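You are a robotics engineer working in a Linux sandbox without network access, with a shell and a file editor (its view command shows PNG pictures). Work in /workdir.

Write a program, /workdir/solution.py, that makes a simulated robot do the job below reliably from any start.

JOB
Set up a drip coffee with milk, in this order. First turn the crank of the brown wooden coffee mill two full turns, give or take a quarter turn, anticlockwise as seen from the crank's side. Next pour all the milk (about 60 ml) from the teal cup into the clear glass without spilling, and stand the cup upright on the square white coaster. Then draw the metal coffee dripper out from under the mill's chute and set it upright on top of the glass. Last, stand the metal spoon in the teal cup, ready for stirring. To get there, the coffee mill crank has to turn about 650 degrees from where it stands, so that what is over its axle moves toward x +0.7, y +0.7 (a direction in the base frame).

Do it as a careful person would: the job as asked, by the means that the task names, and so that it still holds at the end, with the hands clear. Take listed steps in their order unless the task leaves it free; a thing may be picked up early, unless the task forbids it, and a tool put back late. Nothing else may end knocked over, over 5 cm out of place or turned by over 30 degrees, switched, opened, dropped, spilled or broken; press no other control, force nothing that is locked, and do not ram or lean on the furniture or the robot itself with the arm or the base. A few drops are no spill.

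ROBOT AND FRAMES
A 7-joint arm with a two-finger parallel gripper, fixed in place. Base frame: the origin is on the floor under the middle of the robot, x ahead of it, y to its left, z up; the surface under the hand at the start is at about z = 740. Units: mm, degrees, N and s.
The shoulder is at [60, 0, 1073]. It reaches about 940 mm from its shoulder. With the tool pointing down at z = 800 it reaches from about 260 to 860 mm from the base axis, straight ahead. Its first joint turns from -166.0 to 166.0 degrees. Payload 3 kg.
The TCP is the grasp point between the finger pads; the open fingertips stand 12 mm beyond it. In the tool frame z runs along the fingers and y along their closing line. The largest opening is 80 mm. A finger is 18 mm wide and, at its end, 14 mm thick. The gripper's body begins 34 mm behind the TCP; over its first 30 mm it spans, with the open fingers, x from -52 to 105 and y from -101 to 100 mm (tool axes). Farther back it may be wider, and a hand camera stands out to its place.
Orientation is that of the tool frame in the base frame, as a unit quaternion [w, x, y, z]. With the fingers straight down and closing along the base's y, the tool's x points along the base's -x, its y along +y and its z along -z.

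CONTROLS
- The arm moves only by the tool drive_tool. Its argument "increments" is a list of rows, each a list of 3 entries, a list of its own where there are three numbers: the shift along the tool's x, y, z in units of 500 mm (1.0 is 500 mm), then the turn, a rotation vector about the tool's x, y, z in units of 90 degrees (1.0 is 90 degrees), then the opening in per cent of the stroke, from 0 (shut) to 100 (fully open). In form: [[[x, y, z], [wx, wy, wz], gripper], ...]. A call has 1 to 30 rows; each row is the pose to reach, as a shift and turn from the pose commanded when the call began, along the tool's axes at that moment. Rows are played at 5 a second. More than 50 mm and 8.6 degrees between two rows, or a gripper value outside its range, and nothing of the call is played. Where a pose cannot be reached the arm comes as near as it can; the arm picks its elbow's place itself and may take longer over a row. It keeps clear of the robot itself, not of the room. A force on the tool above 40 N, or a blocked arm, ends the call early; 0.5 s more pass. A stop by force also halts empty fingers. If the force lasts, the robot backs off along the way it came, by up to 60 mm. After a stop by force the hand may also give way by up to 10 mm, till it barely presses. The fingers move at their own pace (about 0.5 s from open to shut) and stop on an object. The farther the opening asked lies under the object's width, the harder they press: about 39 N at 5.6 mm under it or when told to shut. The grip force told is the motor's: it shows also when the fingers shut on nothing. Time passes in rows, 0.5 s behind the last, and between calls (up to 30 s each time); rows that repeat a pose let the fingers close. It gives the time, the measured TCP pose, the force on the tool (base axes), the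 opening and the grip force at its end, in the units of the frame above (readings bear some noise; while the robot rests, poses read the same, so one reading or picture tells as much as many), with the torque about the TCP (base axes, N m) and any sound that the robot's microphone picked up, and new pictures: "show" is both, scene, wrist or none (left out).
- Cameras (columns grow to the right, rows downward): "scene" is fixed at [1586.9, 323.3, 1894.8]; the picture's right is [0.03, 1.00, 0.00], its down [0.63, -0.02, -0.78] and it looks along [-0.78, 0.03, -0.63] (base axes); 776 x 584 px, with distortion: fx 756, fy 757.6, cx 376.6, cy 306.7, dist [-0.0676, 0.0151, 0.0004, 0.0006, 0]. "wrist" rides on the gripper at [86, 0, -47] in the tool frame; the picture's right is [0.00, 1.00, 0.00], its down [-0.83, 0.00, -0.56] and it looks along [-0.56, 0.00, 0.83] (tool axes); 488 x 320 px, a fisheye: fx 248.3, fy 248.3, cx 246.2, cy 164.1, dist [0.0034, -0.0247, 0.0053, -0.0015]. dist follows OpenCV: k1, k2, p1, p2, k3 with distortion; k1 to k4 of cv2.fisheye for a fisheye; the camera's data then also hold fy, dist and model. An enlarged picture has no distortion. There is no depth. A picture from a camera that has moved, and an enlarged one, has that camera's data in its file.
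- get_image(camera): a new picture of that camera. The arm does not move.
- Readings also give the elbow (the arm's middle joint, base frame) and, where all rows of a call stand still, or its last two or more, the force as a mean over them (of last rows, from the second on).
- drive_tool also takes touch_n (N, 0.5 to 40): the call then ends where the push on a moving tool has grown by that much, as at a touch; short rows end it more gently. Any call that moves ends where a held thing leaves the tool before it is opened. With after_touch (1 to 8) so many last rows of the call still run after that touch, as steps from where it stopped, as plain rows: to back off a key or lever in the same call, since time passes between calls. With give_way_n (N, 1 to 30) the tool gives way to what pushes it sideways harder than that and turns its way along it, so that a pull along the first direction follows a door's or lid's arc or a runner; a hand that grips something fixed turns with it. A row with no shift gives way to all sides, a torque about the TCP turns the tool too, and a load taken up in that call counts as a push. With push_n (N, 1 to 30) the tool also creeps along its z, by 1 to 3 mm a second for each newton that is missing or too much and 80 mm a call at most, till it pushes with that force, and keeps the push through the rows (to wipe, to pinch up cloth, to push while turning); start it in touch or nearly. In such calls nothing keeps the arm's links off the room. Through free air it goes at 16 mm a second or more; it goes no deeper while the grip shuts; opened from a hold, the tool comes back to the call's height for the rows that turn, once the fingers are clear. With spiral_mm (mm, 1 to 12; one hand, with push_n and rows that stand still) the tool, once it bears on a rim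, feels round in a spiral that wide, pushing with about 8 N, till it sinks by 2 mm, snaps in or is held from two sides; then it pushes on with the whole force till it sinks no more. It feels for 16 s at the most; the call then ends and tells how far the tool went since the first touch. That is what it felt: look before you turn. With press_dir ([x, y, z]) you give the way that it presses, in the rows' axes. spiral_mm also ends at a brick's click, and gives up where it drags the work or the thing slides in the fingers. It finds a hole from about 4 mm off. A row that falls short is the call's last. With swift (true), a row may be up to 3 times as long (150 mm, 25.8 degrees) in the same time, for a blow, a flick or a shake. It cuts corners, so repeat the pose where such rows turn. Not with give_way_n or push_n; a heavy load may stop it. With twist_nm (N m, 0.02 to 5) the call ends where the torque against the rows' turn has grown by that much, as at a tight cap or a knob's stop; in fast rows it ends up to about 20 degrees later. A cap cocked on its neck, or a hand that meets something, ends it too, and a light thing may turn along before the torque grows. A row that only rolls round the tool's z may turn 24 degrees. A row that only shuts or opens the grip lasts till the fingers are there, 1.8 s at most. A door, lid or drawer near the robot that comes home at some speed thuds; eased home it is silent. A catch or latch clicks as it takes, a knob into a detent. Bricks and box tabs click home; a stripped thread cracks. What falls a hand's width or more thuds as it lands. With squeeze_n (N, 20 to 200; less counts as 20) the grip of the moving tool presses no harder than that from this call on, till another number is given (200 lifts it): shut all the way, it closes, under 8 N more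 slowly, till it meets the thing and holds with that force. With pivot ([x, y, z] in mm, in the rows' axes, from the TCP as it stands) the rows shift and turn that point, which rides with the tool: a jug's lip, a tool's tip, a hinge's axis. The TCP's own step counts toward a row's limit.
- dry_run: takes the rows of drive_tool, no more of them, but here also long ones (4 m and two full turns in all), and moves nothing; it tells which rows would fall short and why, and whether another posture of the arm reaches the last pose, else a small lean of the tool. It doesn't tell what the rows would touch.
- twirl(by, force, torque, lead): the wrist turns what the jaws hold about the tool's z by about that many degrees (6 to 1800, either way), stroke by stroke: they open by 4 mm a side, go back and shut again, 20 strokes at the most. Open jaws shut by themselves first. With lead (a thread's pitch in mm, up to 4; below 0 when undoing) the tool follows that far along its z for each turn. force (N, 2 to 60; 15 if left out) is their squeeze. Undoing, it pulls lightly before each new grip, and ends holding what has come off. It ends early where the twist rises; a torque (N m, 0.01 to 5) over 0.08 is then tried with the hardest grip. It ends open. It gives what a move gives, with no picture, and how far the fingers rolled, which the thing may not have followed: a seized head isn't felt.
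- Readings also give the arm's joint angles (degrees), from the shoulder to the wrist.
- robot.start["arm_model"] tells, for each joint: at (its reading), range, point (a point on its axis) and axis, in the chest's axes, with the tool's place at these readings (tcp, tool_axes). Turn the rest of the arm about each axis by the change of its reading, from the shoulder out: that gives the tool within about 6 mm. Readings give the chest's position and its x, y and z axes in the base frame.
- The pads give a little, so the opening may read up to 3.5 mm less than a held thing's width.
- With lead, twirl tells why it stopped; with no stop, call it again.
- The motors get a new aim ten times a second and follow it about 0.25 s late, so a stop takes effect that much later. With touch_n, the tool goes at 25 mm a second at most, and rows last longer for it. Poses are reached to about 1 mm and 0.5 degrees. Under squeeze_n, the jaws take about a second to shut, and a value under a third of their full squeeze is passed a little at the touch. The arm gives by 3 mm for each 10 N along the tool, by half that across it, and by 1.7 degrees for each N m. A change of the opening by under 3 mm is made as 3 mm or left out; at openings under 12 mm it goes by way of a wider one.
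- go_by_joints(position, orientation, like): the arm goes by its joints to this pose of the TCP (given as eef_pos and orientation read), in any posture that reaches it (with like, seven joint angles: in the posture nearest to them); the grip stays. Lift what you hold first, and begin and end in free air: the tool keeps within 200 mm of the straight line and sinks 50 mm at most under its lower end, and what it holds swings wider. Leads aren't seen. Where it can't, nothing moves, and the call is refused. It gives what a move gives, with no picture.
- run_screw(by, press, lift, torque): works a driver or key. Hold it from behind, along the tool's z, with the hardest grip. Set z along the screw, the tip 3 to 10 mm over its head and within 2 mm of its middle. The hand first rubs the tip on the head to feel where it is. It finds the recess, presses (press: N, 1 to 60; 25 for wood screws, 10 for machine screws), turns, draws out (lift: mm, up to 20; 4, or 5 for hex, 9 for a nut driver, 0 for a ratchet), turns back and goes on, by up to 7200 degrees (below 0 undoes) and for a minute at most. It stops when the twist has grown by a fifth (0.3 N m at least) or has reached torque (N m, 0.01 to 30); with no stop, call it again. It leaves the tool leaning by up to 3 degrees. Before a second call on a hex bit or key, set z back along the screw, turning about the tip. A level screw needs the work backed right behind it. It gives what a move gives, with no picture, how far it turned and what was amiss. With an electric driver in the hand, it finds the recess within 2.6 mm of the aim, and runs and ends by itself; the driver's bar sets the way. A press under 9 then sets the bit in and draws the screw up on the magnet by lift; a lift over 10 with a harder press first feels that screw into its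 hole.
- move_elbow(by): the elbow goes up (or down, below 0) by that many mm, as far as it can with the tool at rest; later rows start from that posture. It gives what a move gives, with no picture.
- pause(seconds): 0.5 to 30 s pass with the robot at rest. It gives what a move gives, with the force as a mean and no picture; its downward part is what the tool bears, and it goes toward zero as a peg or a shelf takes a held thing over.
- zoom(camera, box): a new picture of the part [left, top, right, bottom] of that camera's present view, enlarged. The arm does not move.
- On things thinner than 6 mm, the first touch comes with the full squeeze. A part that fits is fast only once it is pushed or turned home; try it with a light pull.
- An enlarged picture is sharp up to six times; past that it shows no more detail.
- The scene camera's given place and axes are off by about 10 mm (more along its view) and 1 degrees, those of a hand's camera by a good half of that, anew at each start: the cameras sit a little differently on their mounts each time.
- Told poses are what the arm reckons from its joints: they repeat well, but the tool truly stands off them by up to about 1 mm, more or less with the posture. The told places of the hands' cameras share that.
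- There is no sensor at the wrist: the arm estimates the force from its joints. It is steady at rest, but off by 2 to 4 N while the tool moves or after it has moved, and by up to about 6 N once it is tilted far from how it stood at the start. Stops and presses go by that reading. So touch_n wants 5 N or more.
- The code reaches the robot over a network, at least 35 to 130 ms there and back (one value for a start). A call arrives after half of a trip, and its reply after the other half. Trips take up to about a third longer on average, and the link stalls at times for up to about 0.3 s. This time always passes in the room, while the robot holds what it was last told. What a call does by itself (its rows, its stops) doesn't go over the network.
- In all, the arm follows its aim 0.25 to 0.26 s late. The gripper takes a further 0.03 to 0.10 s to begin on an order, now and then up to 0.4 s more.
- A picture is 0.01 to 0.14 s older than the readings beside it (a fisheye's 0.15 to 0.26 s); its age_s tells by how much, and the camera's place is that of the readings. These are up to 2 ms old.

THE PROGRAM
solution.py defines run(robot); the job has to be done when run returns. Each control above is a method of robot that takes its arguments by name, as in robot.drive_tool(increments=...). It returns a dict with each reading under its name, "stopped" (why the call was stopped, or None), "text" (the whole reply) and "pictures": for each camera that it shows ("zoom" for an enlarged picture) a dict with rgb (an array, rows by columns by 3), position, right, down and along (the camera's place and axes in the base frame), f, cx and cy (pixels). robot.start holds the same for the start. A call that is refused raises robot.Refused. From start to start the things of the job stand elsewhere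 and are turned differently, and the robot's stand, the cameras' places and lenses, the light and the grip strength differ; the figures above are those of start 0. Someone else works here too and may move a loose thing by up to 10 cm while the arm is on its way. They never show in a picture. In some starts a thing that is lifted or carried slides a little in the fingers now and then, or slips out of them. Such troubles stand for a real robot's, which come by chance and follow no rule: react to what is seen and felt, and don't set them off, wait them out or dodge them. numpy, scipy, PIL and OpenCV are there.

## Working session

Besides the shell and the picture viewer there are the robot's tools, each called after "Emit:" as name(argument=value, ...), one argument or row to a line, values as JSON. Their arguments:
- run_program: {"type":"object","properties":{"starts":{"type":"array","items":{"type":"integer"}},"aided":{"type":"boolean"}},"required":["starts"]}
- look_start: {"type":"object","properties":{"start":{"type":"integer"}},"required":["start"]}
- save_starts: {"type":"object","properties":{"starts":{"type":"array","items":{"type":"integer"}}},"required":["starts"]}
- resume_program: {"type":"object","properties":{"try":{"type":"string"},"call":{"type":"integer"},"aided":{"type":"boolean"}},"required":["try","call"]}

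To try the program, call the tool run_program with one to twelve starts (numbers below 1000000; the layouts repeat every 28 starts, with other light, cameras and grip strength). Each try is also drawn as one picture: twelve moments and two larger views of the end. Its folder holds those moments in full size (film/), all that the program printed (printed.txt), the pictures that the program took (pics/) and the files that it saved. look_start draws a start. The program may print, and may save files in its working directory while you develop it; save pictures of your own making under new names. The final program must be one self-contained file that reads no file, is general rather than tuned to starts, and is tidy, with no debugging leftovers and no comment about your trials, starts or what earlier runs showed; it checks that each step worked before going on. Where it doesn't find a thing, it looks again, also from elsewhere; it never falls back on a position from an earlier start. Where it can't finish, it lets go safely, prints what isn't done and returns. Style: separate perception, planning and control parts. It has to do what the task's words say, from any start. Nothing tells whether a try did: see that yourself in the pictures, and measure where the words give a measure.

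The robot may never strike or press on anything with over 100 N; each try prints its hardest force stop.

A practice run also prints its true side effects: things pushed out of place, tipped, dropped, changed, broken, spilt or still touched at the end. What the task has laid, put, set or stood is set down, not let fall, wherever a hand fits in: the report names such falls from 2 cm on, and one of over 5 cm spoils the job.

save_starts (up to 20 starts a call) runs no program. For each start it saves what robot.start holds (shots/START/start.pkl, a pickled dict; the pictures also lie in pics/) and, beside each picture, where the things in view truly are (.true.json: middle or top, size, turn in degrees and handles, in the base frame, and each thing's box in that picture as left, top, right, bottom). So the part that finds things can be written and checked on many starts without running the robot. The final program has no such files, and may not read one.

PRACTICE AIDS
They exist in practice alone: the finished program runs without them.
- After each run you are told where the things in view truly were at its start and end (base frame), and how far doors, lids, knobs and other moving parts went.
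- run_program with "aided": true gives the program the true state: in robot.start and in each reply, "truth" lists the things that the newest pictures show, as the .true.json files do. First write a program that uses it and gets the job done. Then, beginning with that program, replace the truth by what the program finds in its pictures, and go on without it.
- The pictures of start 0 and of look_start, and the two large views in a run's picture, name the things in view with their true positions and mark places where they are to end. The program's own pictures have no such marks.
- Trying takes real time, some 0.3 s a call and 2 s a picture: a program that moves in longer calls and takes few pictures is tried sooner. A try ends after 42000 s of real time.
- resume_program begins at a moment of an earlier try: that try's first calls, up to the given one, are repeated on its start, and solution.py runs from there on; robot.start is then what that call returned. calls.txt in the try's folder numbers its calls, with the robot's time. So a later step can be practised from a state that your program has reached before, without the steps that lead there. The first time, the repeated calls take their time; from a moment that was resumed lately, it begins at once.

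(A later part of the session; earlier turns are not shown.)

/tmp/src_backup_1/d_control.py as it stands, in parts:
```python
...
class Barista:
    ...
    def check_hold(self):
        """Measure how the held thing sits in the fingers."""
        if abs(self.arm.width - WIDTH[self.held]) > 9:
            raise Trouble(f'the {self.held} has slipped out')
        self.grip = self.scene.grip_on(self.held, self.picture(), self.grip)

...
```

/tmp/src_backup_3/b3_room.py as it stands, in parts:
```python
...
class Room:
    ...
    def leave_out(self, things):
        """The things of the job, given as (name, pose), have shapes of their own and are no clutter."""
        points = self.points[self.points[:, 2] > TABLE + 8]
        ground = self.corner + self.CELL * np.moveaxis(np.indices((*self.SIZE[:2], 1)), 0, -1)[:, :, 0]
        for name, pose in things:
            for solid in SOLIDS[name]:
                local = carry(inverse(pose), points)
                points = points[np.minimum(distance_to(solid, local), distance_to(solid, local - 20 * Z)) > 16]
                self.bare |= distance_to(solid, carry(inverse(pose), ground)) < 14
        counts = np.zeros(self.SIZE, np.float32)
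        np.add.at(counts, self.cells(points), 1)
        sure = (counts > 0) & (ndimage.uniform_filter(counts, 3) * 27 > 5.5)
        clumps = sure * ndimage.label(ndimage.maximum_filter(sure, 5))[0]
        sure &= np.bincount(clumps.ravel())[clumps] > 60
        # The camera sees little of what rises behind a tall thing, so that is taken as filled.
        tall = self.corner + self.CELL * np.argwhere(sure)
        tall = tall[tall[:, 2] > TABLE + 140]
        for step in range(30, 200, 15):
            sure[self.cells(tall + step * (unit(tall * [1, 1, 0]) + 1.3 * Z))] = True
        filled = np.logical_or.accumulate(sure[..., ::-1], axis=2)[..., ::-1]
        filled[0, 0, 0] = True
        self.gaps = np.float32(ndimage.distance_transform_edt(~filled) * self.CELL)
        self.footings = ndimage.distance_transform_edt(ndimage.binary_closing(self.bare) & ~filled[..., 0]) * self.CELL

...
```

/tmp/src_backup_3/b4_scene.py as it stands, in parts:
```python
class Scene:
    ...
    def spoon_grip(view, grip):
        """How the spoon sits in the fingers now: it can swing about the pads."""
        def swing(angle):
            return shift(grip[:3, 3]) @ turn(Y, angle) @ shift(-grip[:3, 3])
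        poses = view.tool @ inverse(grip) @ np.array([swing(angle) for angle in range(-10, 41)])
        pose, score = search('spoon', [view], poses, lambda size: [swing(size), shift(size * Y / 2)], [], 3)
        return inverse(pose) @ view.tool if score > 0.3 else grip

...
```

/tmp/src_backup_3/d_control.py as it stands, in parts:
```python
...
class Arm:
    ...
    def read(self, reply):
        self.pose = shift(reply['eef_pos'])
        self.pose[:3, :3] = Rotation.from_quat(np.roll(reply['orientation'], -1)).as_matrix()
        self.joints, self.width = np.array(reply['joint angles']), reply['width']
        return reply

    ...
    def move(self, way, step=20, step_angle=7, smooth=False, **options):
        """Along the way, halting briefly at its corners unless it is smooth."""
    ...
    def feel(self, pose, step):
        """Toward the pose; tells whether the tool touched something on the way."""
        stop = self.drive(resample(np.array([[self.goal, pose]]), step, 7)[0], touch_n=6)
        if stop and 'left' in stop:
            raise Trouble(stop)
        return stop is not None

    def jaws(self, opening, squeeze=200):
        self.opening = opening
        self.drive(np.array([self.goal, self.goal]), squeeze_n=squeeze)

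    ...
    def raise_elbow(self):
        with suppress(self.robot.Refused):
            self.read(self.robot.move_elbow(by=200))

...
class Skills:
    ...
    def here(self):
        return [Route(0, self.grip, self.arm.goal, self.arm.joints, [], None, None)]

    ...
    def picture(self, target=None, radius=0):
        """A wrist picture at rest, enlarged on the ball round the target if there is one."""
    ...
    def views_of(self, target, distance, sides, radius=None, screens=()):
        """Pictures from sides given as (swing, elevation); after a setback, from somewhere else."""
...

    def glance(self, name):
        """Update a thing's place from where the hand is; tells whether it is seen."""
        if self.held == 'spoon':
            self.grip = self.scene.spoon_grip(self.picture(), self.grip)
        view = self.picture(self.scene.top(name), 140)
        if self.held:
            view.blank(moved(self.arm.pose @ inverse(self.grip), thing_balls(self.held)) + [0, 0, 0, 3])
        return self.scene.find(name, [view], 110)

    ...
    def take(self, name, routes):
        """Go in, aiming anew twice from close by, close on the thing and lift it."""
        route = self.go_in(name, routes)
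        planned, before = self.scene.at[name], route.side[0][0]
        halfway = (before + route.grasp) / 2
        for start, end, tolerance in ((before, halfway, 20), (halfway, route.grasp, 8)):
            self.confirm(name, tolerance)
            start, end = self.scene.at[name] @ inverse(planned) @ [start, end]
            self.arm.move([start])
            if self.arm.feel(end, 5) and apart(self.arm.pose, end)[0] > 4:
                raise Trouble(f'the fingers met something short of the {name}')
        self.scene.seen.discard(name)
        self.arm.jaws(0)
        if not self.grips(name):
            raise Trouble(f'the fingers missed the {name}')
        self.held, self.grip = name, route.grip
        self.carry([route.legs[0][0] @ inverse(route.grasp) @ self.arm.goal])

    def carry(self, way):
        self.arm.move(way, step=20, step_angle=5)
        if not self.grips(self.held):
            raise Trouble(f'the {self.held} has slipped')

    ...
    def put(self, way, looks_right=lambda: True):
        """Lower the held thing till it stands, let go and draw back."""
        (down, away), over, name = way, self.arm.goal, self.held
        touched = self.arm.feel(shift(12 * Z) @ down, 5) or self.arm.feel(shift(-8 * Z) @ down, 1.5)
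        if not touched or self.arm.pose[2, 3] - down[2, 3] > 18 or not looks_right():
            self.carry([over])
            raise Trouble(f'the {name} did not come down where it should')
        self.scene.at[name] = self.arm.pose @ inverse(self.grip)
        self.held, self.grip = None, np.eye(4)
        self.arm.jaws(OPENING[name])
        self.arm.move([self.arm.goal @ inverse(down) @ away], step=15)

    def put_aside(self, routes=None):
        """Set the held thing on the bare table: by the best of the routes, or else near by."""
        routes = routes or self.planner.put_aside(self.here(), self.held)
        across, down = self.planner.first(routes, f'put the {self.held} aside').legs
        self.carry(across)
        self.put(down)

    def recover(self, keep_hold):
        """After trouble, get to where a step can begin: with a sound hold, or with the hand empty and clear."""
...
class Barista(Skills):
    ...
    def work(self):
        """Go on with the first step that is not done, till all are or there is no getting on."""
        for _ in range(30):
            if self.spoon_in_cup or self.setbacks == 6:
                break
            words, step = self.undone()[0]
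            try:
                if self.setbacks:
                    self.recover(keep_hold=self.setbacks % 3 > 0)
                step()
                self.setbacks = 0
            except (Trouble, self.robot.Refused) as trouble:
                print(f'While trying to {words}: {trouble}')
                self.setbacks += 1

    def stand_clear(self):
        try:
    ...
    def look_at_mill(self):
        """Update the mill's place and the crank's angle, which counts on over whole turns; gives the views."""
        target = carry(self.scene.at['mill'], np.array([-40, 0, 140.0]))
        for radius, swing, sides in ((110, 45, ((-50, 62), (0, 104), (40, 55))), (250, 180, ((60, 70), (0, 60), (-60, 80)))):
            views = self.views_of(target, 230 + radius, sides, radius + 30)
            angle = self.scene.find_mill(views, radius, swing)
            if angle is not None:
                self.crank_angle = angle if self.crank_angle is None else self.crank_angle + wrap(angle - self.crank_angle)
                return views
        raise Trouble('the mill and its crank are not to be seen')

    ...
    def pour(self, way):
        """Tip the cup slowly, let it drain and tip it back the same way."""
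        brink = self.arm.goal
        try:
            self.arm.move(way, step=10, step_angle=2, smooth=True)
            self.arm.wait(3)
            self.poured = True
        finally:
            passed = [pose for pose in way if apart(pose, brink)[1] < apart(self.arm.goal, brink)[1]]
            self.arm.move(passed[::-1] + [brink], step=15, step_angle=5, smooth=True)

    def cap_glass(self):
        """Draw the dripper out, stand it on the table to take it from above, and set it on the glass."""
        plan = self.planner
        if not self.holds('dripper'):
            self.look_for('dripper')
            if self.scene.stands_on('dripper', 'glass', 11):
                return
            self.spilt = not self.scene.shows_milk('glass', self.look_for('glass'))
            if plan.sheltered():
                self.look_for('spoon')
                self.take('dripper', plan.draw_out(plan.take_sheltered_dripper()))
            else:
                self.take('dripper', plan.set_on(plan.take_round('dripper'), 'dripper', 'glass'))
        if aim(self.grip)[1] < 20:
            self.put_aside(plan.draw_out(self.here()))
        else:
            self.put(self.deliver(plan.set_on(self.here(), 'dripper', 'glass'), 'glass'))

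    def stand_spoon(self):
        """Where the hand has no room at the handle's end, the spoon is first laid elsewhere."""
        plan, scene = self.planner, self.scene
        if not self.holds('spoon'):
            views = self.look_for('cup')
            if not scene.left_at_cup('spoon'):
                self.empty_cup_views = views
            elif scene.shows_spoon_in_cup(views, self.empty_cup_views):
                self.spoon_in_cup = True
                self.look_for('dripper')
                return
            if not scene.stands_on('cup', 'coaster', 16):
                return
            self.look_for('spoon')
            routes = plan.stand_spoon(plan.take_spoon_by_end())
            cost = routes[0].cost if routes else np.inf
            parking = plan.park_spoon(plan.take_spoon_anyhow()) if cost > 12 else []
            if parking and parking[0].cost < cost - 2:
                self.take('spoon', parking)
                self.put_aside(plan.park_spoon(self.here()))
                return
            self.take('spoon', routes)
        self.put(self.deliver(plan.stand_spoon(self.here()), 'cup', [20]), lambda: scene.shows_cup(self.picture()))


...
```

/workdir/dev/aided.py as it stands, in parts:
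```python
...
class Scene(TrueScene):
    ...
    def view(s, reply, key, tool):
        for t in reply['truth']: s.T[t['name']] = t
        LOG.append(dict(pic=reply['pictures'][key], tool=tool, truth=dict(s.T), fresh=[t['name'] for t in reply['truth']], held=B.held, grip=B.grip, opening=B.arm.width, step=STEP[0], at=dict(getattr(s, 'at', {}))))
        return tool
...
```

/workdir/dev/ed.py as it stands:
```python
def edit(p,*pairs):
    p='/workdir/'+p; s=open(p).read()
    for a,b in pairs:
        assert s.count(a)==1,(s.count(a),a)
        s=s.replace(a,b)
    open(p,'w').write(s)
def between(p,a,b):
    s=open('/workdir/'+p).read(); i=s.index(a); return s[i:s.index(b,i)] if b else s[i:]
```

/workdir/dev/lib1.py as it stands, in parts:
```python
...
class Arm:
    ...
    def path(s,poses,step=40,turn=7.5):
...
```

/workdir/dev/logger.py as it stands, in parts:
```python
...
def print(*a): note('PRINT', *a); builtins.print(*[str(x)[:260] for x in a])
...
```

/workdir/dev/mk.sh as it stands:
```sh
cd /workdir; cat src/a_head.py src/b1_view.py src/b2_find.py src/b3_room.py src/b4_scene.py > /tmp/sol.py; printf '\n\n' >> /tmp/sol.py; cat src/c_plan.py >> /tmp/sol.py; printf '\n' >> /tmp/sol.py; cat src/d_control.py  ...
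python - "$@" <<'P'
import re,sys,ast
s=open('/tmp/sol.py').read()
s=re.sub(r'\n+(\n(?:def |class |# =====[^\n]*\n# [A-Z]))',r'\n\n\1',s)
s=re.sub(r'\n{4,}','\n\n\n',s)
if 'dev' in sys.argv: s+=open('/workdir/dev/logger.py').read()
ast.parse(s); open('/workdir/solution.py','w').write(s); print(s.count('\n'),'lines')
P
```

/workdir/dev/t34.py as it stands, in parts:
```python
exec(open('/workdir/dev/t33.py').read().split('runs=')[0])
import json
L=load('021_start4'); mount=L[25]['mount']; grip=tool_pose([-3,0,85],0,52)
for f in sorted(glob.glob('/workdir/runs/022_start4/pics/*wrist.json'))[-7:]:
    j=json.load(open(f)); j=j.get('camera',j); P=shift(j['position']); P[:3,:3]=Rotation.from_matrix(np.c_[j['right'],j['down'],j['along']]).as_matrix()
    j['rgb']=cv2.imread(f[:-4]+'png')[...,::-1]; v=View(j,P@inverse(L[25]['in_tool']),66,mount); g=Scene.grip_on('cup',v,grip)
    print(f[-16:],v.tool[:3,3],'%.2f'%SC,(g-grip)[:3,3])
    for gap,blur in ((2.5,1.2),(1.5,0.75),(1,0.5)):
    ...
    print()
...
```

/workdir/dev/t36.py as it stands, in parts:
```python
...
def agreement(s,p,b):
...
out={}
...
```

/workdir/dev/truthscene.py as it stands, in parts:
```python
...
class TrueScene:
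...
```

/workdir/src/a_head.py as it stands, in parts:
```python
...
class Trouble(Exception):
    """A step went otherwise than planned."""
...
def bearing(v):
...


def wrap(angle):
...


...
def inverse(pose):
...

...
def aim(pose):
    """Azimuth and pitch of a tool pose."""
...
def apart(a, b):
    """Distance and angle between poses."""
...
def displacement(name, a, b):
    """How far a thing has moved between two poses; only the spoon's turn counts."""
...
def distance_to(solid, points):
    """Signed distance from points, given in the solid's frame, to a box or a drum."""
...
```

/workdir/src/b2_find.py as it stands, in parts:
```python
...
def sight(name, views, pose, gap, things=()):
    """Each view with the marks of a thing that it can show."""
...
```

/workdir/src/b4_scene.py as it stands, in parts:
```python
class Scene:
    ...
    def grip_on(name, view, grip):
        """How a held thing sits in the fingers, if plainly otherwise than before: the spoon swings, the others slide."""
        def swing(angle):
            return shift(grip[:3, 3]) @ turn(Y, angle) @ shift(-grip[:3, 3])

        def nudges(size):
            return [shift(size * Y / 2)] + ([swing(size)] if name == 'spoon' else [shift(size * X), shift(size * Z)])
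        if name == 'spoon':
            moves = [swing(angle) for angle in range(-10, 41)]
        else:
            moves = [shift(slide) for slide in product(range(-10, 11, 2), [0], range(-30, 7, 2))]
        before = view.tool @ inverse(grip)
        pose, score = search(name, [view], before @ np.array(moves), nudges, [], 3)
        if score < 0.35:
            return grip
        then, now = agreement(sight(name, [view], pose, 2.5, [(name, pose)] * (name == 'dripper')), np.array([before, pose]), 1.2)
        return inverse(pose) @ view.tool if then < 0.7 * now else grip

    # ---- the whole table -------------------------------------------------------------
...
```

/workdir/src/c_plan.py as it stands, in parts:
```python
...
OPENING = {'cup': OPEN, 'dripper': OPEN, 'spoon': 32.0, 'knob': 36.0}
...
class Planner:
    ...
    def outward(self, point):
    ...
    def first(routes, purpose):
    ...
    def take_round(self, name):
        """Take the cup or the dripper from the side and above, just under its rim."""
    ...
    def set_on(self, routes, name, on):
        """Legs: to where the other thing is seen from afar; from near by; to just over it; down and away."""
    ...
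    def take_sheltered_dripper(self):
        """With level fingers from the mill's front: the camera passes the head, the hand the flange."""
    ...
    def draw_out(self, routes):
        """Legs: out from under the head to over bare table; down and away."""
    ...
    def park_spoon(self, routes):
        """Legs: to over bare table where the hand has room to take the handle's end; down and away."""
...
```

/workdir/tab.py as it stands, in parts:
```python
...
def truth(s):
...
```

View /workdir/pics/a.png

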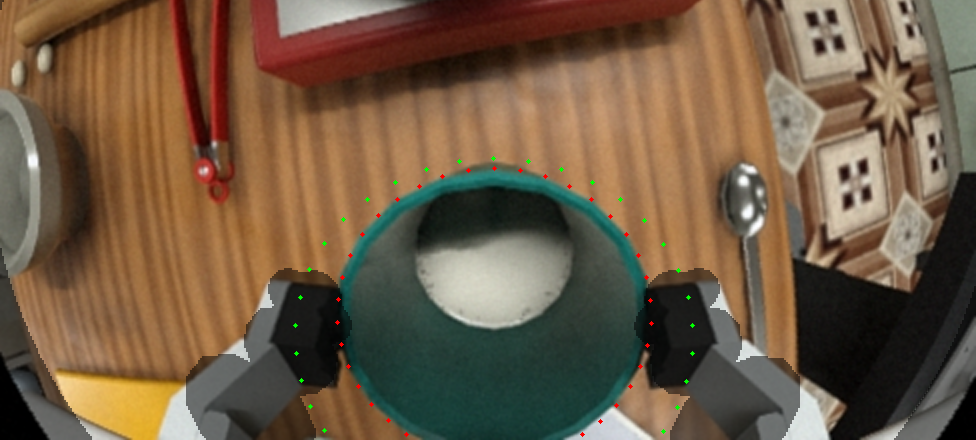

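```bash
cd /workdir && python - <<'P'
exec(open('dev/ed.py').read())
edit('src/b4_scene.py',
("""        then, now = agreement(sight(name, [view], pose, 2.5, [(name, pose)] * (name == 'dripper')), np.array([before, pose]), 1.2)
        return inverse(pose) @ view.tool if then < 0.7 * now else grip
""","""        then, now = agreement(sight(name, [view], pose, 2), np.array([before, pose]), 1)
        return inverse(pose) @ view.tool if then < now * (0.6 + displacement(name, before, pose) / 70) else grip
"""))
edit('src/d_control.py',
("""        if self.held == 'spoon':
            self.grip = self.scene.spoon_grip(self.picture(), self.grip)
""","""        if self.held:
            self.check_hold()
"""),
('''    def glance(self, name):''','''    def check_hold(self):
        """Update how the held thing sits in the fingers; tells how far it has slid."""
        before, self.grip = self.grip, self.scene.grip_on(self.held, self.picture(), self.grip)
        return apart(before, self.grip)[0]

    def glance(self, name):'''),
('''"""Go in, aiming anew twice from close by, close on the thing and lift it."""''',
 '''"""Go in, aiming anew twice from close by, close on the thing and lift it; gives the route taken."""'''),
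("""        self.carry([route.legs[0][0] @ inverse(route.grasp) @ self.arm.goal])
""","""        grasp = self.arm.goal
        self.carry([route.legs[0][0] @ inverse(route.grasp) @ grasp])
        if self.check_hold() > 8:
            self.arm.feel(grasp, 1.5)
            self.let_go()
            raise Trouble(f'the {name} has slid in the fingers')
        return route

    def let_go(self):
        self.scene.at[self.held] = self.arm.pose @ inverse(self.grip)
        self.arm.jaws(OPENING[self.held])
        self.held, self.grip = None, np.eye(4)
"""),
("""        self.scene.at[name] = self.arm.pose @ inverse(self.grip)
        self.held, self.grip = None, np.eye(4)
        self.arm.jaws(OPENING[name])
        self.arm.move([self.arm.goal""","""        self.let_go()
        self.arm.move([self.arm.goal"""),
('''    def put_aside(self, routes=None):
        """Set the held thing on the bare table: by the best of the routes, or else near by."""
        routes = routes or self.planner.put_aside(self.here(), self.held)
        across, down = self.planner.first(routes, f'put the {self.held} aside').legs
        self.carry(across)
        self.put(down)
''','''    def put_aside(self, route=None):
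        """Set the held thing on the bare table: by the last legs of the route, or else near by."""
        route = route or self.planner.first(self.planner.put_aside(self.here(), self.held), f'put the {self.held} aside')
        across, down = (leg @ inverse(route.grip) @ self.grip for leg in route.legs[-2:])
        self.carry(across)
        self.put(down)
'''),
("""        for _ in range(30):
            if self.spoon_in_cup""","""        keep_hold = True
        for _ in range(30):
            if self.spoon_in_cup"""),
("self.recover(keep_hold=self.setbacks % 3 > 0)","self.recover(keep_hold)"),
("""                self.setbacks += 1
""","""                self.setbacks += 1
                keep_hold = self.setbacks % 3 > 0 and not isinstance(trouble, NoWay)
"""),
("""        for radius, swing, sides in ((110, 45, ((-50, 62), (0, 104), (40, 55))), (250, 180, ((60, 70), (0, 60), (-60, 80)))):
            views = self.views_of(target, 230 + radius, sides, radius + 30)
""","""        along_axle = (wrap(bearing(self.scene.at['mill'][:3, 0]) - self.planner.outward(target)), 52)
        for radius, swing, sides in ((110, 45, ((40, 55), (0, 104), (-50, 62))), (250, 180, ((60, 70), (0, 60), (-60, 80)))):
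            views = self.views_of(target, 230 + radius, (*sides, along_axle), radius + 30)
"""),
("""            self.arm.move(passed[::-1] + [brink], step=15, step_angle=5, smooth=True)
""","""            self.arm.move(passed[::-1] + [brink], step=15, step_angle=5, smooth=True)
        self.arm.raise_elbow()
"""),
("""                self.take('dripper', plan.draw_out(plan.take_sheltered_dripper()))
            else:
                self.take('dripper', plan.set_on(plan.take_round('dripper'), 'dripper', 'glass'))
        if aim(self.grip)[1] < 20:
            self.put_aside(plan.draw_out(self.here()))
""","""                self.put_aside(self.take('dripper', plan.draw_out(plan.take_sheltered_dripper())))
                return
            self.take('dripper', plan.set_on(plan.take_round('dripper'), 'dripper', 'glass'))
        if aim(self.grip)[1] < 20:
            self.put_aside(plan.first(plan.draw_out(self.here()), 'put the dripper aside'))
"""),
("""                self.take('spoon', parking)
                self.put_aside(plan.park_spoon(self.here()))
""","""                self.put_aside(self.take('spoon', parking))
"""))
P
sh dev/mk.sh dev; sed -i 's/^    for gap,blur.*/    for gap,blur in ():/' dev/t34.py; python dev/t36.py; python dev/t34.py | grep json; sed -n 1,60p dev/plantest.py | cut -c1-200
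```

```text
1788 lines
cup 0.10:5>3 0.22:6>0 0.23:4>2 0.40:24>2 0.49:24>2 0.71:4>4 0.80:2>2 0.83:1>1 0.86:1>1 0.88:1>1 0.89:2>2 0.89:2>2 0.91:1>1 0.91:1>1 0.91:1>1 0.91:1>1 0.91:1>1 0.91:1>1 0.92:2>2 0.93:1>1 0.93:1>1 0.93:1>1 0.94:1>1 0.94:2>2 0.95:1>1 0.95:1>1 0.97:0>0 0.97:1>1 0.98:0>0 0.98:1>1 0.99:1>1 0.99:1>1 1.00:1>1 1.00:5>5
dripper 0.69:9>5 0.79:9>9 0.82:1>1 0.83:1>1 0.88:2>2 0.89:2>2 0.89:2>2 0.89:2>2 0.90:2>2 0.91:1>1 0.91:1>1 0.91:1>1 0.91:2>2 0.91:2>2 0.92:1>1 0.92:2>2 0.95:1>1 0.96:1>1
spoon 0.84:1>1 0.88:4>4 0.88:7>7 0.89:1>1 0.89:4>4 0.92:2>2 0.95:2>2 0.96:1>1 0.97:2>2 0.97:2>2 0.98:2>2 0.99:2>2 0.99:3>3 1.00:2>2 1.00:3>3 1.00:3>3 1.00:3>3 1.00:3>3 1.00:5>5 1.01:1>1 1.01:4>4 1.01:6>6
s/179_wrist.json [  97.4 -540.2  824.4] 0.58 [0. 0. 0.]
s/183_wrist.json [  96.8 -540.   849.7] 0.62 [ 2.5 -0.3 25.5]
s/186_wrist.json [  97.  -540.4  869.1] 0.63 [ 2.5 -0.3 25.5]
s/189_wrist.json [  97.6 -540.3  889. ] 0.61 [ 1.8  1.  24.7]
s/192_wrist.json [  97.3 -540.8  909.1] 0.71 [ 1.2 -1.1 24.2]
s/195_wrist.json [  96.9 -540.2  929.3] 0.70 [ 1.5 -1.5 24.8]
s/198_wrist.json [  97.  -540.6  949. ] 0.70 [ 1.5 -1.4 25. ]
import os,sys,time,pickle; sys.path.insert(0,'/workdir')
from tab import truth
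for f in ('src/a_head.py','src/c_plan.py','dev/truthscene.py'): exec(open('/workdir/'+f).read())
np.set_printoptions(suppress=True,linewidth=200)
def desc(P,sc):
    L=inverse(sc.at['mill'])@P
    return '(%d,%d,%d|az%d p%d)'%(*L[:3,3],wrap(bearing(np.cross(Z,L[:3,1]))-90),np.degrees(np.arctan2(-L[2,2],L[2,0])))
def show(tag,r,sc,t0):
    if not os.environ.get('V'): print(' %s %.1f(%.0fs)'%(tag,r.cost,time.time()-t0),end=''); trace.clear(); return
    print('  %-7s cost %.1f %.1fs'%(tag,r.cost,time.time()-t0),'in',desc(r.side[0][-1],sc) if r.side else '',r.side[1].round().astype(int) if r.side else '','->',' '.join(desc(l[-1],sc) for l in r.leg
_ext=Planner.extend
def ext(self,*a,**k):
    r=_ext(self,*a,**k); trace.append('%d:%.1f'%(len(r),r[0].cost if r else -1)); return r
Planner.extend=ext; trace=[]; THR=12

def attempt(tag,f):
    t0=time.time(); rs=f()
    if not rs: print(' ',tag,'FAIL',trace if os.environ.get('V') else '',end=''); trace.clear(); return None
    show(tag,rs[0],sc,t0); return rs[0]
for s in map(int,sys.argv[2:]):
    d=pickle.load(open(f'/workdir/shots/{s}/start.pkl','rb')); sc=TrueScene(truth(s)); sc.at['crank']=crank_pose(sc.at['mill'],40)
    pl=Planner(Kinematics(d),sc); print(s,end='')
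    if 'k' in sys.argv[1]:
        for a in (70,130,200,280,340):
            sc.at['crank']=crank_pose(sc.at['mill'],a); attempt('k%d'%a,lambda: pl.take_knob(a))
        sc.at['crank']=crank_pose(sc.at['mill'],33)
    if 'c' in sys.argv[1]:
        r=attempt('cup',lambda: pl.pour(pl.take_round('cup')))
        if r:
            q=r.joints[None]
            for P in resample(np.array([r.legs[-1][::-1]+[r.legs[-2][-1]]]),20,6)[0]: q,_,_=pl.kinematics.follow(P[None],q)
            r=Route(0,r.grip,r.legs[-2][-1],q[0],[],None,None)
            attempt('coast',lambda: pl.set_on([r],'cup','coaster'))
            attempt('aside',lambda: pl.put_aside([r],'cup'))
    sc.at['cup']=sc.at['coaster']@shift(4*Z)
    if 'd' in sys.argv[1]:
        r=attempt('draw',lambda: pl.draw_out(pl.take_sheltered_dripper()))
        if r:
            sc.at['dripper']=r.legs[-1][0]@inverse(r.grip)
            attempt('drip',lambda: pl.set_on(pl.take_round('dripper'),'dripper','glass'))
    sc.at['dripper']=sc.at['glass']@shift(95*Z)
    if 's' in sys.argv[1]:
        f=lambda: pl.stand_spoon(pl.take_spoon_by_end())
        r=attempt('spoon',f)
        if r is None or r.cost>THR:
            r=attempt('park',lambda: pl.park_spoon(pl.take_spoon_anyhow()))
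            if r: sc.at['spoon']=r.legs[-1][0]@inverse(r.grip); attempt('spoon2',f)
    print()
```

```bash
cd /workdir && sed -i 's/q,_,_=pl.kinematics.follow/q,_=pl.kinematics.follow/; s/for a in (70,130,200,280,340)/for a in (70,)/' dev/plantest.py && (OMP_NUM_THREADS=1 python dev/plantest.py kcds $(seq 0 13) > /tmp/pa.txt 2>&1 & OMP_NUM_THREADS=1 python dev/plantest.py kcds $(seq 14 27) > /tmp/pb.txt 2>&1; wait); cat /tmp/pa.txt /tmp/pb.txt | sed 's/([0-9]*s)//g'
```

```text
0 k70 17.0 cup 5.3 coast 2.6 aside 2.3 draw 11.2 drip 3.7 spoon 5.4
1 k70 18.1 cup 9.4 coast 2.5 aside 2.0 draw 18.3 drip 5.4 spoon 9.1
2 k70 17.3 cup 5.2 coast 2.6 aside 2.9 draw 10.4 drip 3.1 spoon 2.4
3 k70 19.3 cup 4.7 coast 3.2 aside 2.7 draw 12.4 drip 3.3 spoon 2.2
4 k70 22.7 cup 12.2 coast 4.4 aside 3.2 draw 29.8 drip 8.8 spoon 8.9
5 k70 18.0 cup 5.4 coast 2.7 aside 2.3 draw 13.6 drip 5.5  spoon FAIL  park 10.1 spoon2 3.4
6 k70 17.0 cup 4.9 coast 2.6 aside 2.5 draw 11.1 drip 3.8 spoon 6.0
7 k70 16.7 cup 10.0 coast 3.1 aside 2.6 draw 14.9 drip 5.1 spoon 6.8
8 k70 18.0 cup 4.9 coast 2.5 aside 2.4 draw 12.4 drip 3.1 spoon 2.5
9 k70 16.7 cup 5.4 coast 2.8 aside 2.9 draw 11.3 drip 3.2 spoon 1.8
10 k70 17.4 cup 8.6 coast 2.5 aside 2.0 draw 15.1 drip 5.3 spoon 17.5 park 9.8 spoon2 3.0
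11 k70 17.2 cup 4.6 coast 2.8 aside 3.0 draw 12.1 drip 3.2 spoon 1.8
12 k70 17.5 cup 7.1 coast 2.5 aside 2.0 draw 13.5 drip 5.1 spoon 42.8 park 11.0 spoon2 3.9
13 k70 18.0 cup 5.3 coast 2.5 aside 2.9 draw 12.2 drip 3.1 spoon 2.0
14 k70 17.5 cup 4.9 coast 2.7 aside 3.0 draw 13.5 drip 3.3 spoon 2.0
15 k70 17.3 cup 5.4 coast 2.7 aside 3.3 draw 12.3 drip 4.3  spoon FAIL  park 10.6 spoon2 4.1
16 k70 19.6 cup 5.9 coast 2.6 aside 2.1 draw 11.3 drip 3.3  spoon FAIL  park 9.7 spoon2 3.8
17 k70 16.8 cup 4.8 coast 3.2 aside 2.6 draw 9.9 drip 3.2 spoon 5.9
18 k70 18.8 cup 5.5 coast 2.5 aside 2.0 draw 15.0 drip 3.9 spoon 30.0 park 9.4 spoon2 4.1
19 k70 17.4 cup 6.5 coast 2.5 aside 2.2 draw 14.6 drip 3.6 spoon 10.5
20 k70 18.0 cup 14.4 coast 20.0 aside 2.7 draw 13.8 drip 3.3 spoon 3.6
21 k70 17.7 cup 4.9 coast 2.7 aside 3.2 draw 11.1 drip 3.1 spoon 2.0
22 k70 18.0 cup 5.0 coast 2.7 aside 2.4 draw 12.5 drip 4.0  spoon FAIL  park 32.3 spoon2 8.7
23 k70 17.2 cup 5.8 coast 3.0 aside 2.0 draw 11.8 drip 3.1 spoon 2.1
24 k70 17.7 cup 10.6 coast 2.6 aside 2.4 draw 12.4 drip 3.3 spoon 4.7
25 k70 17.7 cup 4.7 coast 2.4 aside 2.3 draw 10.7 drip 3.6 spoon 4.0
26 k70 17.0 cup 4.9 coast 2.5 aside 3.6 draw 11.6 drip 4.1  spoon FAIL  park 21.4 spoon2 12.4
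27 k70 17.7 cup 5.6 coast 2.6 aside 2.1 draw 16.5 drip 6.1  spoon FAIL  park 16.1 spoon2 3.4
```

```bash
cd /workdir && (V=1 OMP_NUM_THREADS=1 python dev/plantest.py s 22 26 > /tmp/pa.txt 2>&1 & V=1 OMP_NUM_THREADS=1 python dev/plantest.py c 20 4 > /tmp/pb.txt 2>&1; wait); cat /tmp/pa.txt /tmp/pb.txt | cut -c1-330; python - <<'P'
import sys; sys.path.insert(0,'/workdir')
exec(open('/workdir/dev/plantest.py').read().split('def show')[0])
for s in (20,22,26):
    sc=TrueScene(truth(s)); M=inverse(sc.at['mill']); print(s,{n:carry(M,p[:3,3])[:2].round().tolist() for n,p in sc.at.items() if n not in('mill','crank')},'robot',carry(M,np.array([60,0,740.]))[:2].round())
P
python dev/rm.py 021_start22 021_start20; free -m | head -2
```

```text
22  spoon FAIL ['0:-1.0', '0:-1.0', '0:-1.0', '0:-1.0', '0:-1.0']  park    cost 32.3 3.2s in (315,-114,390|az90 p89) [ 18 -19  -1 130   0  69  62] -> (335,-114,39|az90 p89) (155,-90,36|az115 p89) (155,-90,79|az115 p89) [ 26  11  11 151  -7  18  63] 7:0.5 17:0.8 13:13.4 13:23.2 1:23.6 3:2.6 7:3.5 18:7.8 12:8.5 12:8.7
  spoon2  cost 8.7 0.8s in (24,-151,390|az-64 p52) [ 65 -35   9 147 -35  72 -76] -> (45,-141,41|az-64 p52) (202,105,250|az-89 p52) (265,181,270|az-89 p129) (297,181,206|az-89 p129) [  13   51   13   62   25   85 -120] 3:2.6 7:3.5 18:7.8 12:8.5 12:8.7

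26  spoon FAIL ['0:-1.0', '0:-1.0', '0:-1.0', '0:-1.0', '0:-1.0']  park    cost 21.4 4.4s in (357,-115,390|az90 p59) [ 19 -14  -6 126  24  86  53] -> (314,-115,41|az90 p52) (354,-12,38|az175 p52) (356,18,71|az175 p52) [31 44  0 91 -5 83 -7] 7:0.5 20:0.8 49:3.8 48:8.0 1:9.0 20:3.1 30:5.3 40:11.3 16:12.2 16:12.4 1:14.4 4:7.2 8:9.6
  spoon2  cost 12.4 1.0s in (344,-125,390|az35 p52) [ 32 -36 -16 151  32  50 100] -> (347,-82,41|az-5 p52) (334,75,250|az100 p52) (265,138,261|az100 p129) (234,132,197|az100 p129) [ 89  34 -44 109 -24  45 102] 20:3.1 30:5.3 40:11.3 16:12.2 16:12.4

20  cup     cost 14.4 2.7s in (240,92,390|az72 p40) [22 15 -4 98 50 83 66] -> (186,109,110|az72 p40) (426,147,210|az82 p40) (359,155,146|az82 p80) (322,160,150|az82 p145) [ 78  61 -54  91 -13  49 104] 24:0.8 30:0.9 26:2.3 16:14.4
  coast   cost 20.0 0.1s in   -> (411,-2,210|az-1 p40) (384,54,209|az-26 p40) (411,108,111|az-26 p40) (394,74,136|az-26 p40) [ 44  33 -24 109 157  10  36] 6:1.9 13:4.0 7:9.8 7:20.0
  aside   cost 2.7 0.3s in   -> (314,45,107|az37 p40) (337,15,132|az37 p40) [ 23  23 -12 125  83  51  43] 16:2.4 11:2.7

4  cup     cost 12.2 3.0s in (314,35,390|az-81 p40) [-75 -22   1 143 -63  43 -85] -> (370,44,110|az-81 p40) (101,160,210|az-68 p40) (162,210,145|az-75 p74) (197,201,149|az-115 p148) [-149   82   72  128  -26   21 -116] 24:0.8 30:0.8 65:2.3 16:12.2
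  coast   cost 4.4 0.1s in   -> (276,82,210|az126 p40) (236,53,119|az126 p40) (187,17,111|az126 p40) (218,40,136|az126 p40) [-91  29  14 111  10  88  18] 3:2.0 12:4.1 6:4.3 5:4.4
  aside   cost 3.2 0.5s in   -> (9,374,107|az-75 p40) (-27,364,132|az-75 p40) [-37  49   8  80 -63  69 -57] 16:3.0 13:3.2

20 {'cup': [180.0, 112.0], 'glass': [311.0, 162.0], 'coaster': [414.0, 114.0], 'dripper': [0.0, -15.0], 'spoon': [300.0, -114.0]} robot [ 103. -512.]
22 {'cup': [348.0, 30.0], 'glass': [238.0, -16.0], 'coaster': [283.0, 182.0], 'dripper': [0.0, -15.0], 'spoon': [301.0, -115.0]} robot [ 103. -512.]
26 {'cup': [370.0, 123.0], 'glass': [219.0, -43.0], 'coaster': [251.0, 136.0], 'dripper': [0.0, -15.0], 'spoon': [300.0, -115.0]} robot [ 202. -513.]
               total        used        free      shared  buff/cache   available
Mem:            3984         375        3243          13         591        3608
```

View /workdir/pics/a.png

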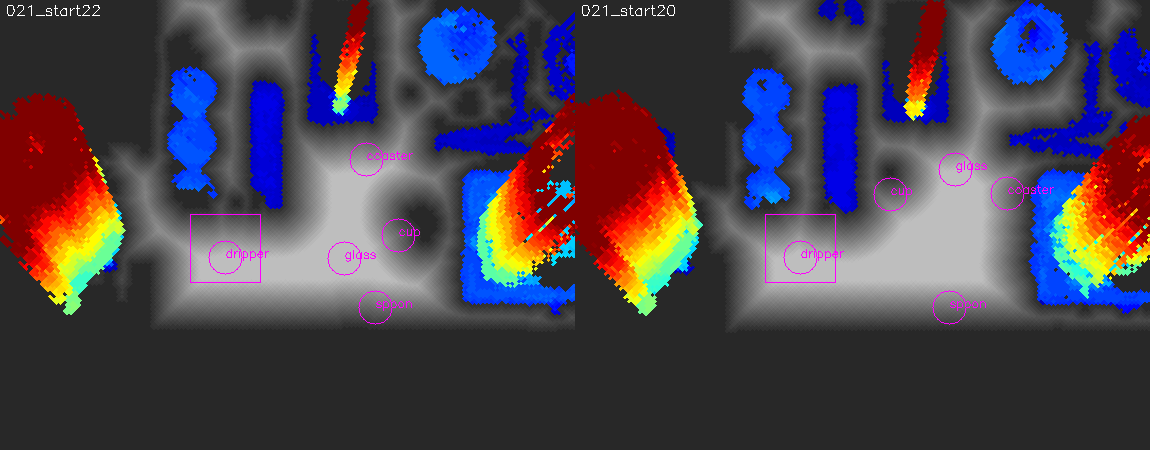

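```bash
cd /workdir && python - <<'P'
exec(open('dev/ed.py').read())
edit('src/b3_room.py',
("                self.bare |= distance_to(solid, carry(inverse(pose), ground)) < 14\n",
 "                self.bare |= distance_to(solid, carry(inverse(pose), ground)) < (36 if name in ('cup', 'glass') else 14)\n"))
P
cat dev/t27.py | cut -c1-200; sed -i 's/q,_,_=/q,_=/' dev/t27.py; (OMP_NUM_THREADS=1 python dev/t27.py 021_start22 021_start4 021_start5 > /tmp/pa.txt 2>&1 & OMP_NUM_THREADS=1 python dev/t27.py 021_start20 021_start1 016_start22 > /tmp/pb.txt 2>&1; wait); cat /tmp/pa.txt /tmp/pb.txt | cut -c1-250
```

```text
exec(open('/workdir/dev/rp.py').read())
import resource
def show(tag,f):
    t=time.time(); rs=f()
    if not rs: print('  ',tag,'FAIL'); return None
    r=rs[0]; print('  ',tag,'%.1f (%.0fs)'%(r.cost,time.time()-t),[desc(p,sc) for p in r.side[0][1:]] if r.side else '',r.side[1].round() if r.side else '',desc(r.pose,sc),r.joints.round()); return r
for run in sys.argv[1:]:
    L=load(run); n=cloud(run,L)[0]; sc,pl=scene_at(run,n,L); print(run)
    show('knob',lambda: pl.take_knob(70)); sc.at['crank']=crank_pose(sc.at['mill'],33)
    show('pour',lambda: pl.pour(pl.take_round('cup'))); sc.at['cup']=sc.at['coaster']@shift(4*Z)
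    r=show('draw',lambda: pl.draw_out(pl.take_sheltered_dripper()))
    sc.at['dripper']=sc.at['glass']@shift(95*Z)
    show('spoon',lambda: pl.stand_spoon(pl.take_spoon_by_end()))
print(resource.getrusage(0).ru_maxrss//1024)
021_start22
   knob 13.1 (0s) ['(-111,-16,192|az-90 p58)', '(-111,-16,390|az-90 p58)'] [ 82.  -8.   2. 133. -79.  65.  14.] (-111,46,161|az-90 p58) [ 81.  22.  -6. 121. -74.  49.  12.]
   pour 5.0 (2s) ['(299,43,144|az-103 p52)', '(299,43,390|az-103 p52)'] [ 31.   7.   5. 105. -40.  77. -71.] (227,-8,147|az-114 p157) [ -18.   27.   32.  127.   62.   63. -145.]
   draw 12.5 (9s) ['(-26,-89,71|az-20 p5)', '(-26,-89,390|az-20 p5)'] [  77.  -31.    1.  160. -111.   58.  -47.] (82,-145,74|az-40 p5) [  76.   29.    4.  157. -106.   88.    5.]
   spoon FAIL
021_start4
   knob 16.3 (0s) ['(-131,-16,192|az-90 p58)', '(-131,-16,390|az-90 p58)'] [  2. -38.   3. 159. -72.  73.  12.] (-111,46,161|az-90 p58) [-21.   0.   6. 152. -83.  49.  25.]
   pour 6.1 (2s) ['(328,54,144|az-101 p52)', '(328,54,390|az-101 p52)'] [-79. -12.   7. 129. -42.  59. -85.] (197,199,147|az-91 p157) [-118.   53.   46.   99.   27.   73. -146.]
   draw 26.4 (8s) ['(-69,-65,71|az-50 p5)', '(-69,-65,390|az-50 p5)'] [  2. -38.  12. 165. -71.  95. -52.] (-135,-157,74|az-50 p5) [  8.  33.  20. 148. -60.  94.   5.]
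   spoon 9.1 (1s) ['(250,-114,84|az-89 p88)', '(250,-114,390|az-89 p88)'] [ -96.  -41.    7.  147.    3.   72. -136.] (214,24,160|az-68 p165) [ -86.   37.   -0.  103.   29.  111. -162.]
021_start5
   knob 16.8 (0s) ['(-111,-16,192|az-90 p58)', '(-111,-16,390|az-90 p58)'] [ 82.  -8.   2. 133. -78.  65.  14.] (-111,46,161|az-90 p58) [ 81.  22.  -6. 121. -74.  49.  12.]
   pour 5.4 (3s) ['(355,125,144|az-84 p52)', '(355,125,390|az-84 p52)'] [  76.   23.  -53.   97.  -20.   55. -102.] (188,-23,147|az-137 p157) [  51.   19.  -34.  140.   98.   74. -135.]
   draw 13.4 (4s) ['(-26,-89,71|az-20 p5)', '(-26,-89,390|az-20 p5)'] [  77.  -32.    1.  160. -111.   58.  -47.] (82,-145,74|az-40 p5) [  76.   29.    4.  157. -106.   88.    5.]
   spoon FAIL
508
021_start20
   knob 12.1 (0s) ['(-111,-16,192|az-90 p58)', '(-111,-16,390|az-90 p58)'] [ 81.  -8.   3. 133. -78.  65.  14.] (-111,46,161|az-90 p58) [ 80.  22.  -5. 121. -74.  50.  12.]
   pour 20.0 (3s) ['(227,115,144|az93 p52)', '(227,115,390|az93 p59)'] [28. 21. -4. 82. 29. 90. 63.] (296,165,147|az-91 p157) [  -6.   72.   40.   55.   21.   91. -118.]
   draw 13.8 (4s) ['(-48,-86,71|az-30 p5)', '(-48,-86,390|az-30 p5)'] [ 74. -24.  12. 154. -96.  69. -48.] (150,-100,74|az-30 p5) [  66.   29.   -5.  159. -134.   89.    8.]
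   spoon 8.7 (2s) ['(190,-113,72|az-89 p52)', '(190,-113,390|az-89 p52)'] [ 40. -28.   7. 142. -37.  71. -75.] (419,105,206|az-155 p129) [ -9.  28.  26. 109.  44.  30. -93.]
021_start1
   knob 14.5 (0s) ['(-111,-16,192|az-90 p58)', '(-111,-16,390|az-90 p58)'] [ -1. -25.   2. 149. -74.  71.  14.] (-111,46,161|az-90 p58) [-12.   9.   1. 140. -78.  51.  21.]
   pour 7.7 (3s) ['(320,16,133|az14 p40)', '(320,16,390|az14 p40)'] [-84. -23.   0. 144.  63.  43.  85.] (139,-20,149|az-172 p148) [ -80.   -3.   10.  164.  120.   54. -123.]
   draw 17.1 (11s) ['(-59,-77,71|az-40 p5)', '(-59,-77,390|az-40 p5)'] [ -4. -33.  14. 162. -78.  84. -51.] (-80,-175,74|az-20 p5) [  5.  31.  22. 161. -89.  96.  10.]
   spoon 9.1 (1s) ['(237,-111,83|az-89 p76)', '(237,-111,390|az-89 p76)'] [ -70.  -44.    1.  151.  -13.   68. -109.] (241,177,170|az-118 p153) [-101.   33.   28.  111.   58.   61. -133.]
016_start22
   knob 17.8 (0s) ['(-111,-16,192|az-90 p58)', '(-111,-16,390|az-90 p58)'] [ 82.  -8.   2. 132. -78.  65.  14.] (-111,46,161|az-90 p58) [ 81.  22.  -6. 121. -74.  49.  12.]
   pour 5.0 (2s) ['(299,45,144|az-103 p52)', '(299,45,390|az-103 p52)'] [ 31.   7.   5. 105. -40.  77. -71.] (226,-7,147|az-114 p157) [ -18.   27.   32.  127.   62.   63. -145.]
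   draw 12.5 (9s) ['(-26,-89,71|az-20 p5)', '(-26,-89,390|az-20 p5)'] [  77.  -31.    1.  160. -110.   59.  -47.] (82,-145,74|az-40 p5) [  76.   29.    4.  156. -105.   88.    5.]
   spoon FAIL
455
```

```bash
cd /workdir && for r in runs/021_*; do echo $r $(grep -m1 "survey True" $r/dev.txt | cut -c1-20) $(grep -m1 "== grind" $r/dev.txt) $(tail -1 $r/dev.txt) $(stat -c %y $r/dev.txt | cut -c12-19); done; ps aux --sort=-rss | head -5 | cut -c1-160; sh dev/mk.sh dev
```

```text
runs/021_start0 survey True 209s == grind call 33 pic 11 525s rss 530 cpu 155 00:24:07
runs/021_start1 survey True 258s == grind call 33 pic 11 544s rss 547 cpu 138 00:24:42
runs/021_start10 survey True 267s == grind call 33 pic 11 555s rss 537 cpu 204 00:47:58
runs/021_start20 survey True 203s == grind call 33 pic 11 530s rss 533 cpu 153 00:52:34
runs/021_start22 survey True 247s == grind call 33 pic 11 539s rss 531 cpu 189 00:49:34
runs/021_start4 survey True 226s == grind call 33 pic 11 527s rss 533 cpu 139 23:48:02
runs/021_start5 survey True 237s == grind call 33 pic 11 550s rss 537 cpu 168 00:47:50
runs/021_start7 survey True 259s == grind call 33 pic 11 560s rss 530 cpu 179 00:45:48
USER       PID %CPU %MEM    VSZ   RSS TTY      STAT START   TIME COMMAND
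root         1  0.3  0.3  66024 13508 ?        S<Ll Dec29   2:07 /process_api --firecracker-init --addr 0.0.0.0:2024 --max-ws-buffer-size 32768 --block-local-co
agent      433  0.0  0.1   5984  5016 ?        Ss   Dec29   0:00 bash /dev/fd/3
agent     6894  0.0  0.1   7112  4208 ?        R    01:21   0:00 ps aux --sort=-rss
1788 lines
```

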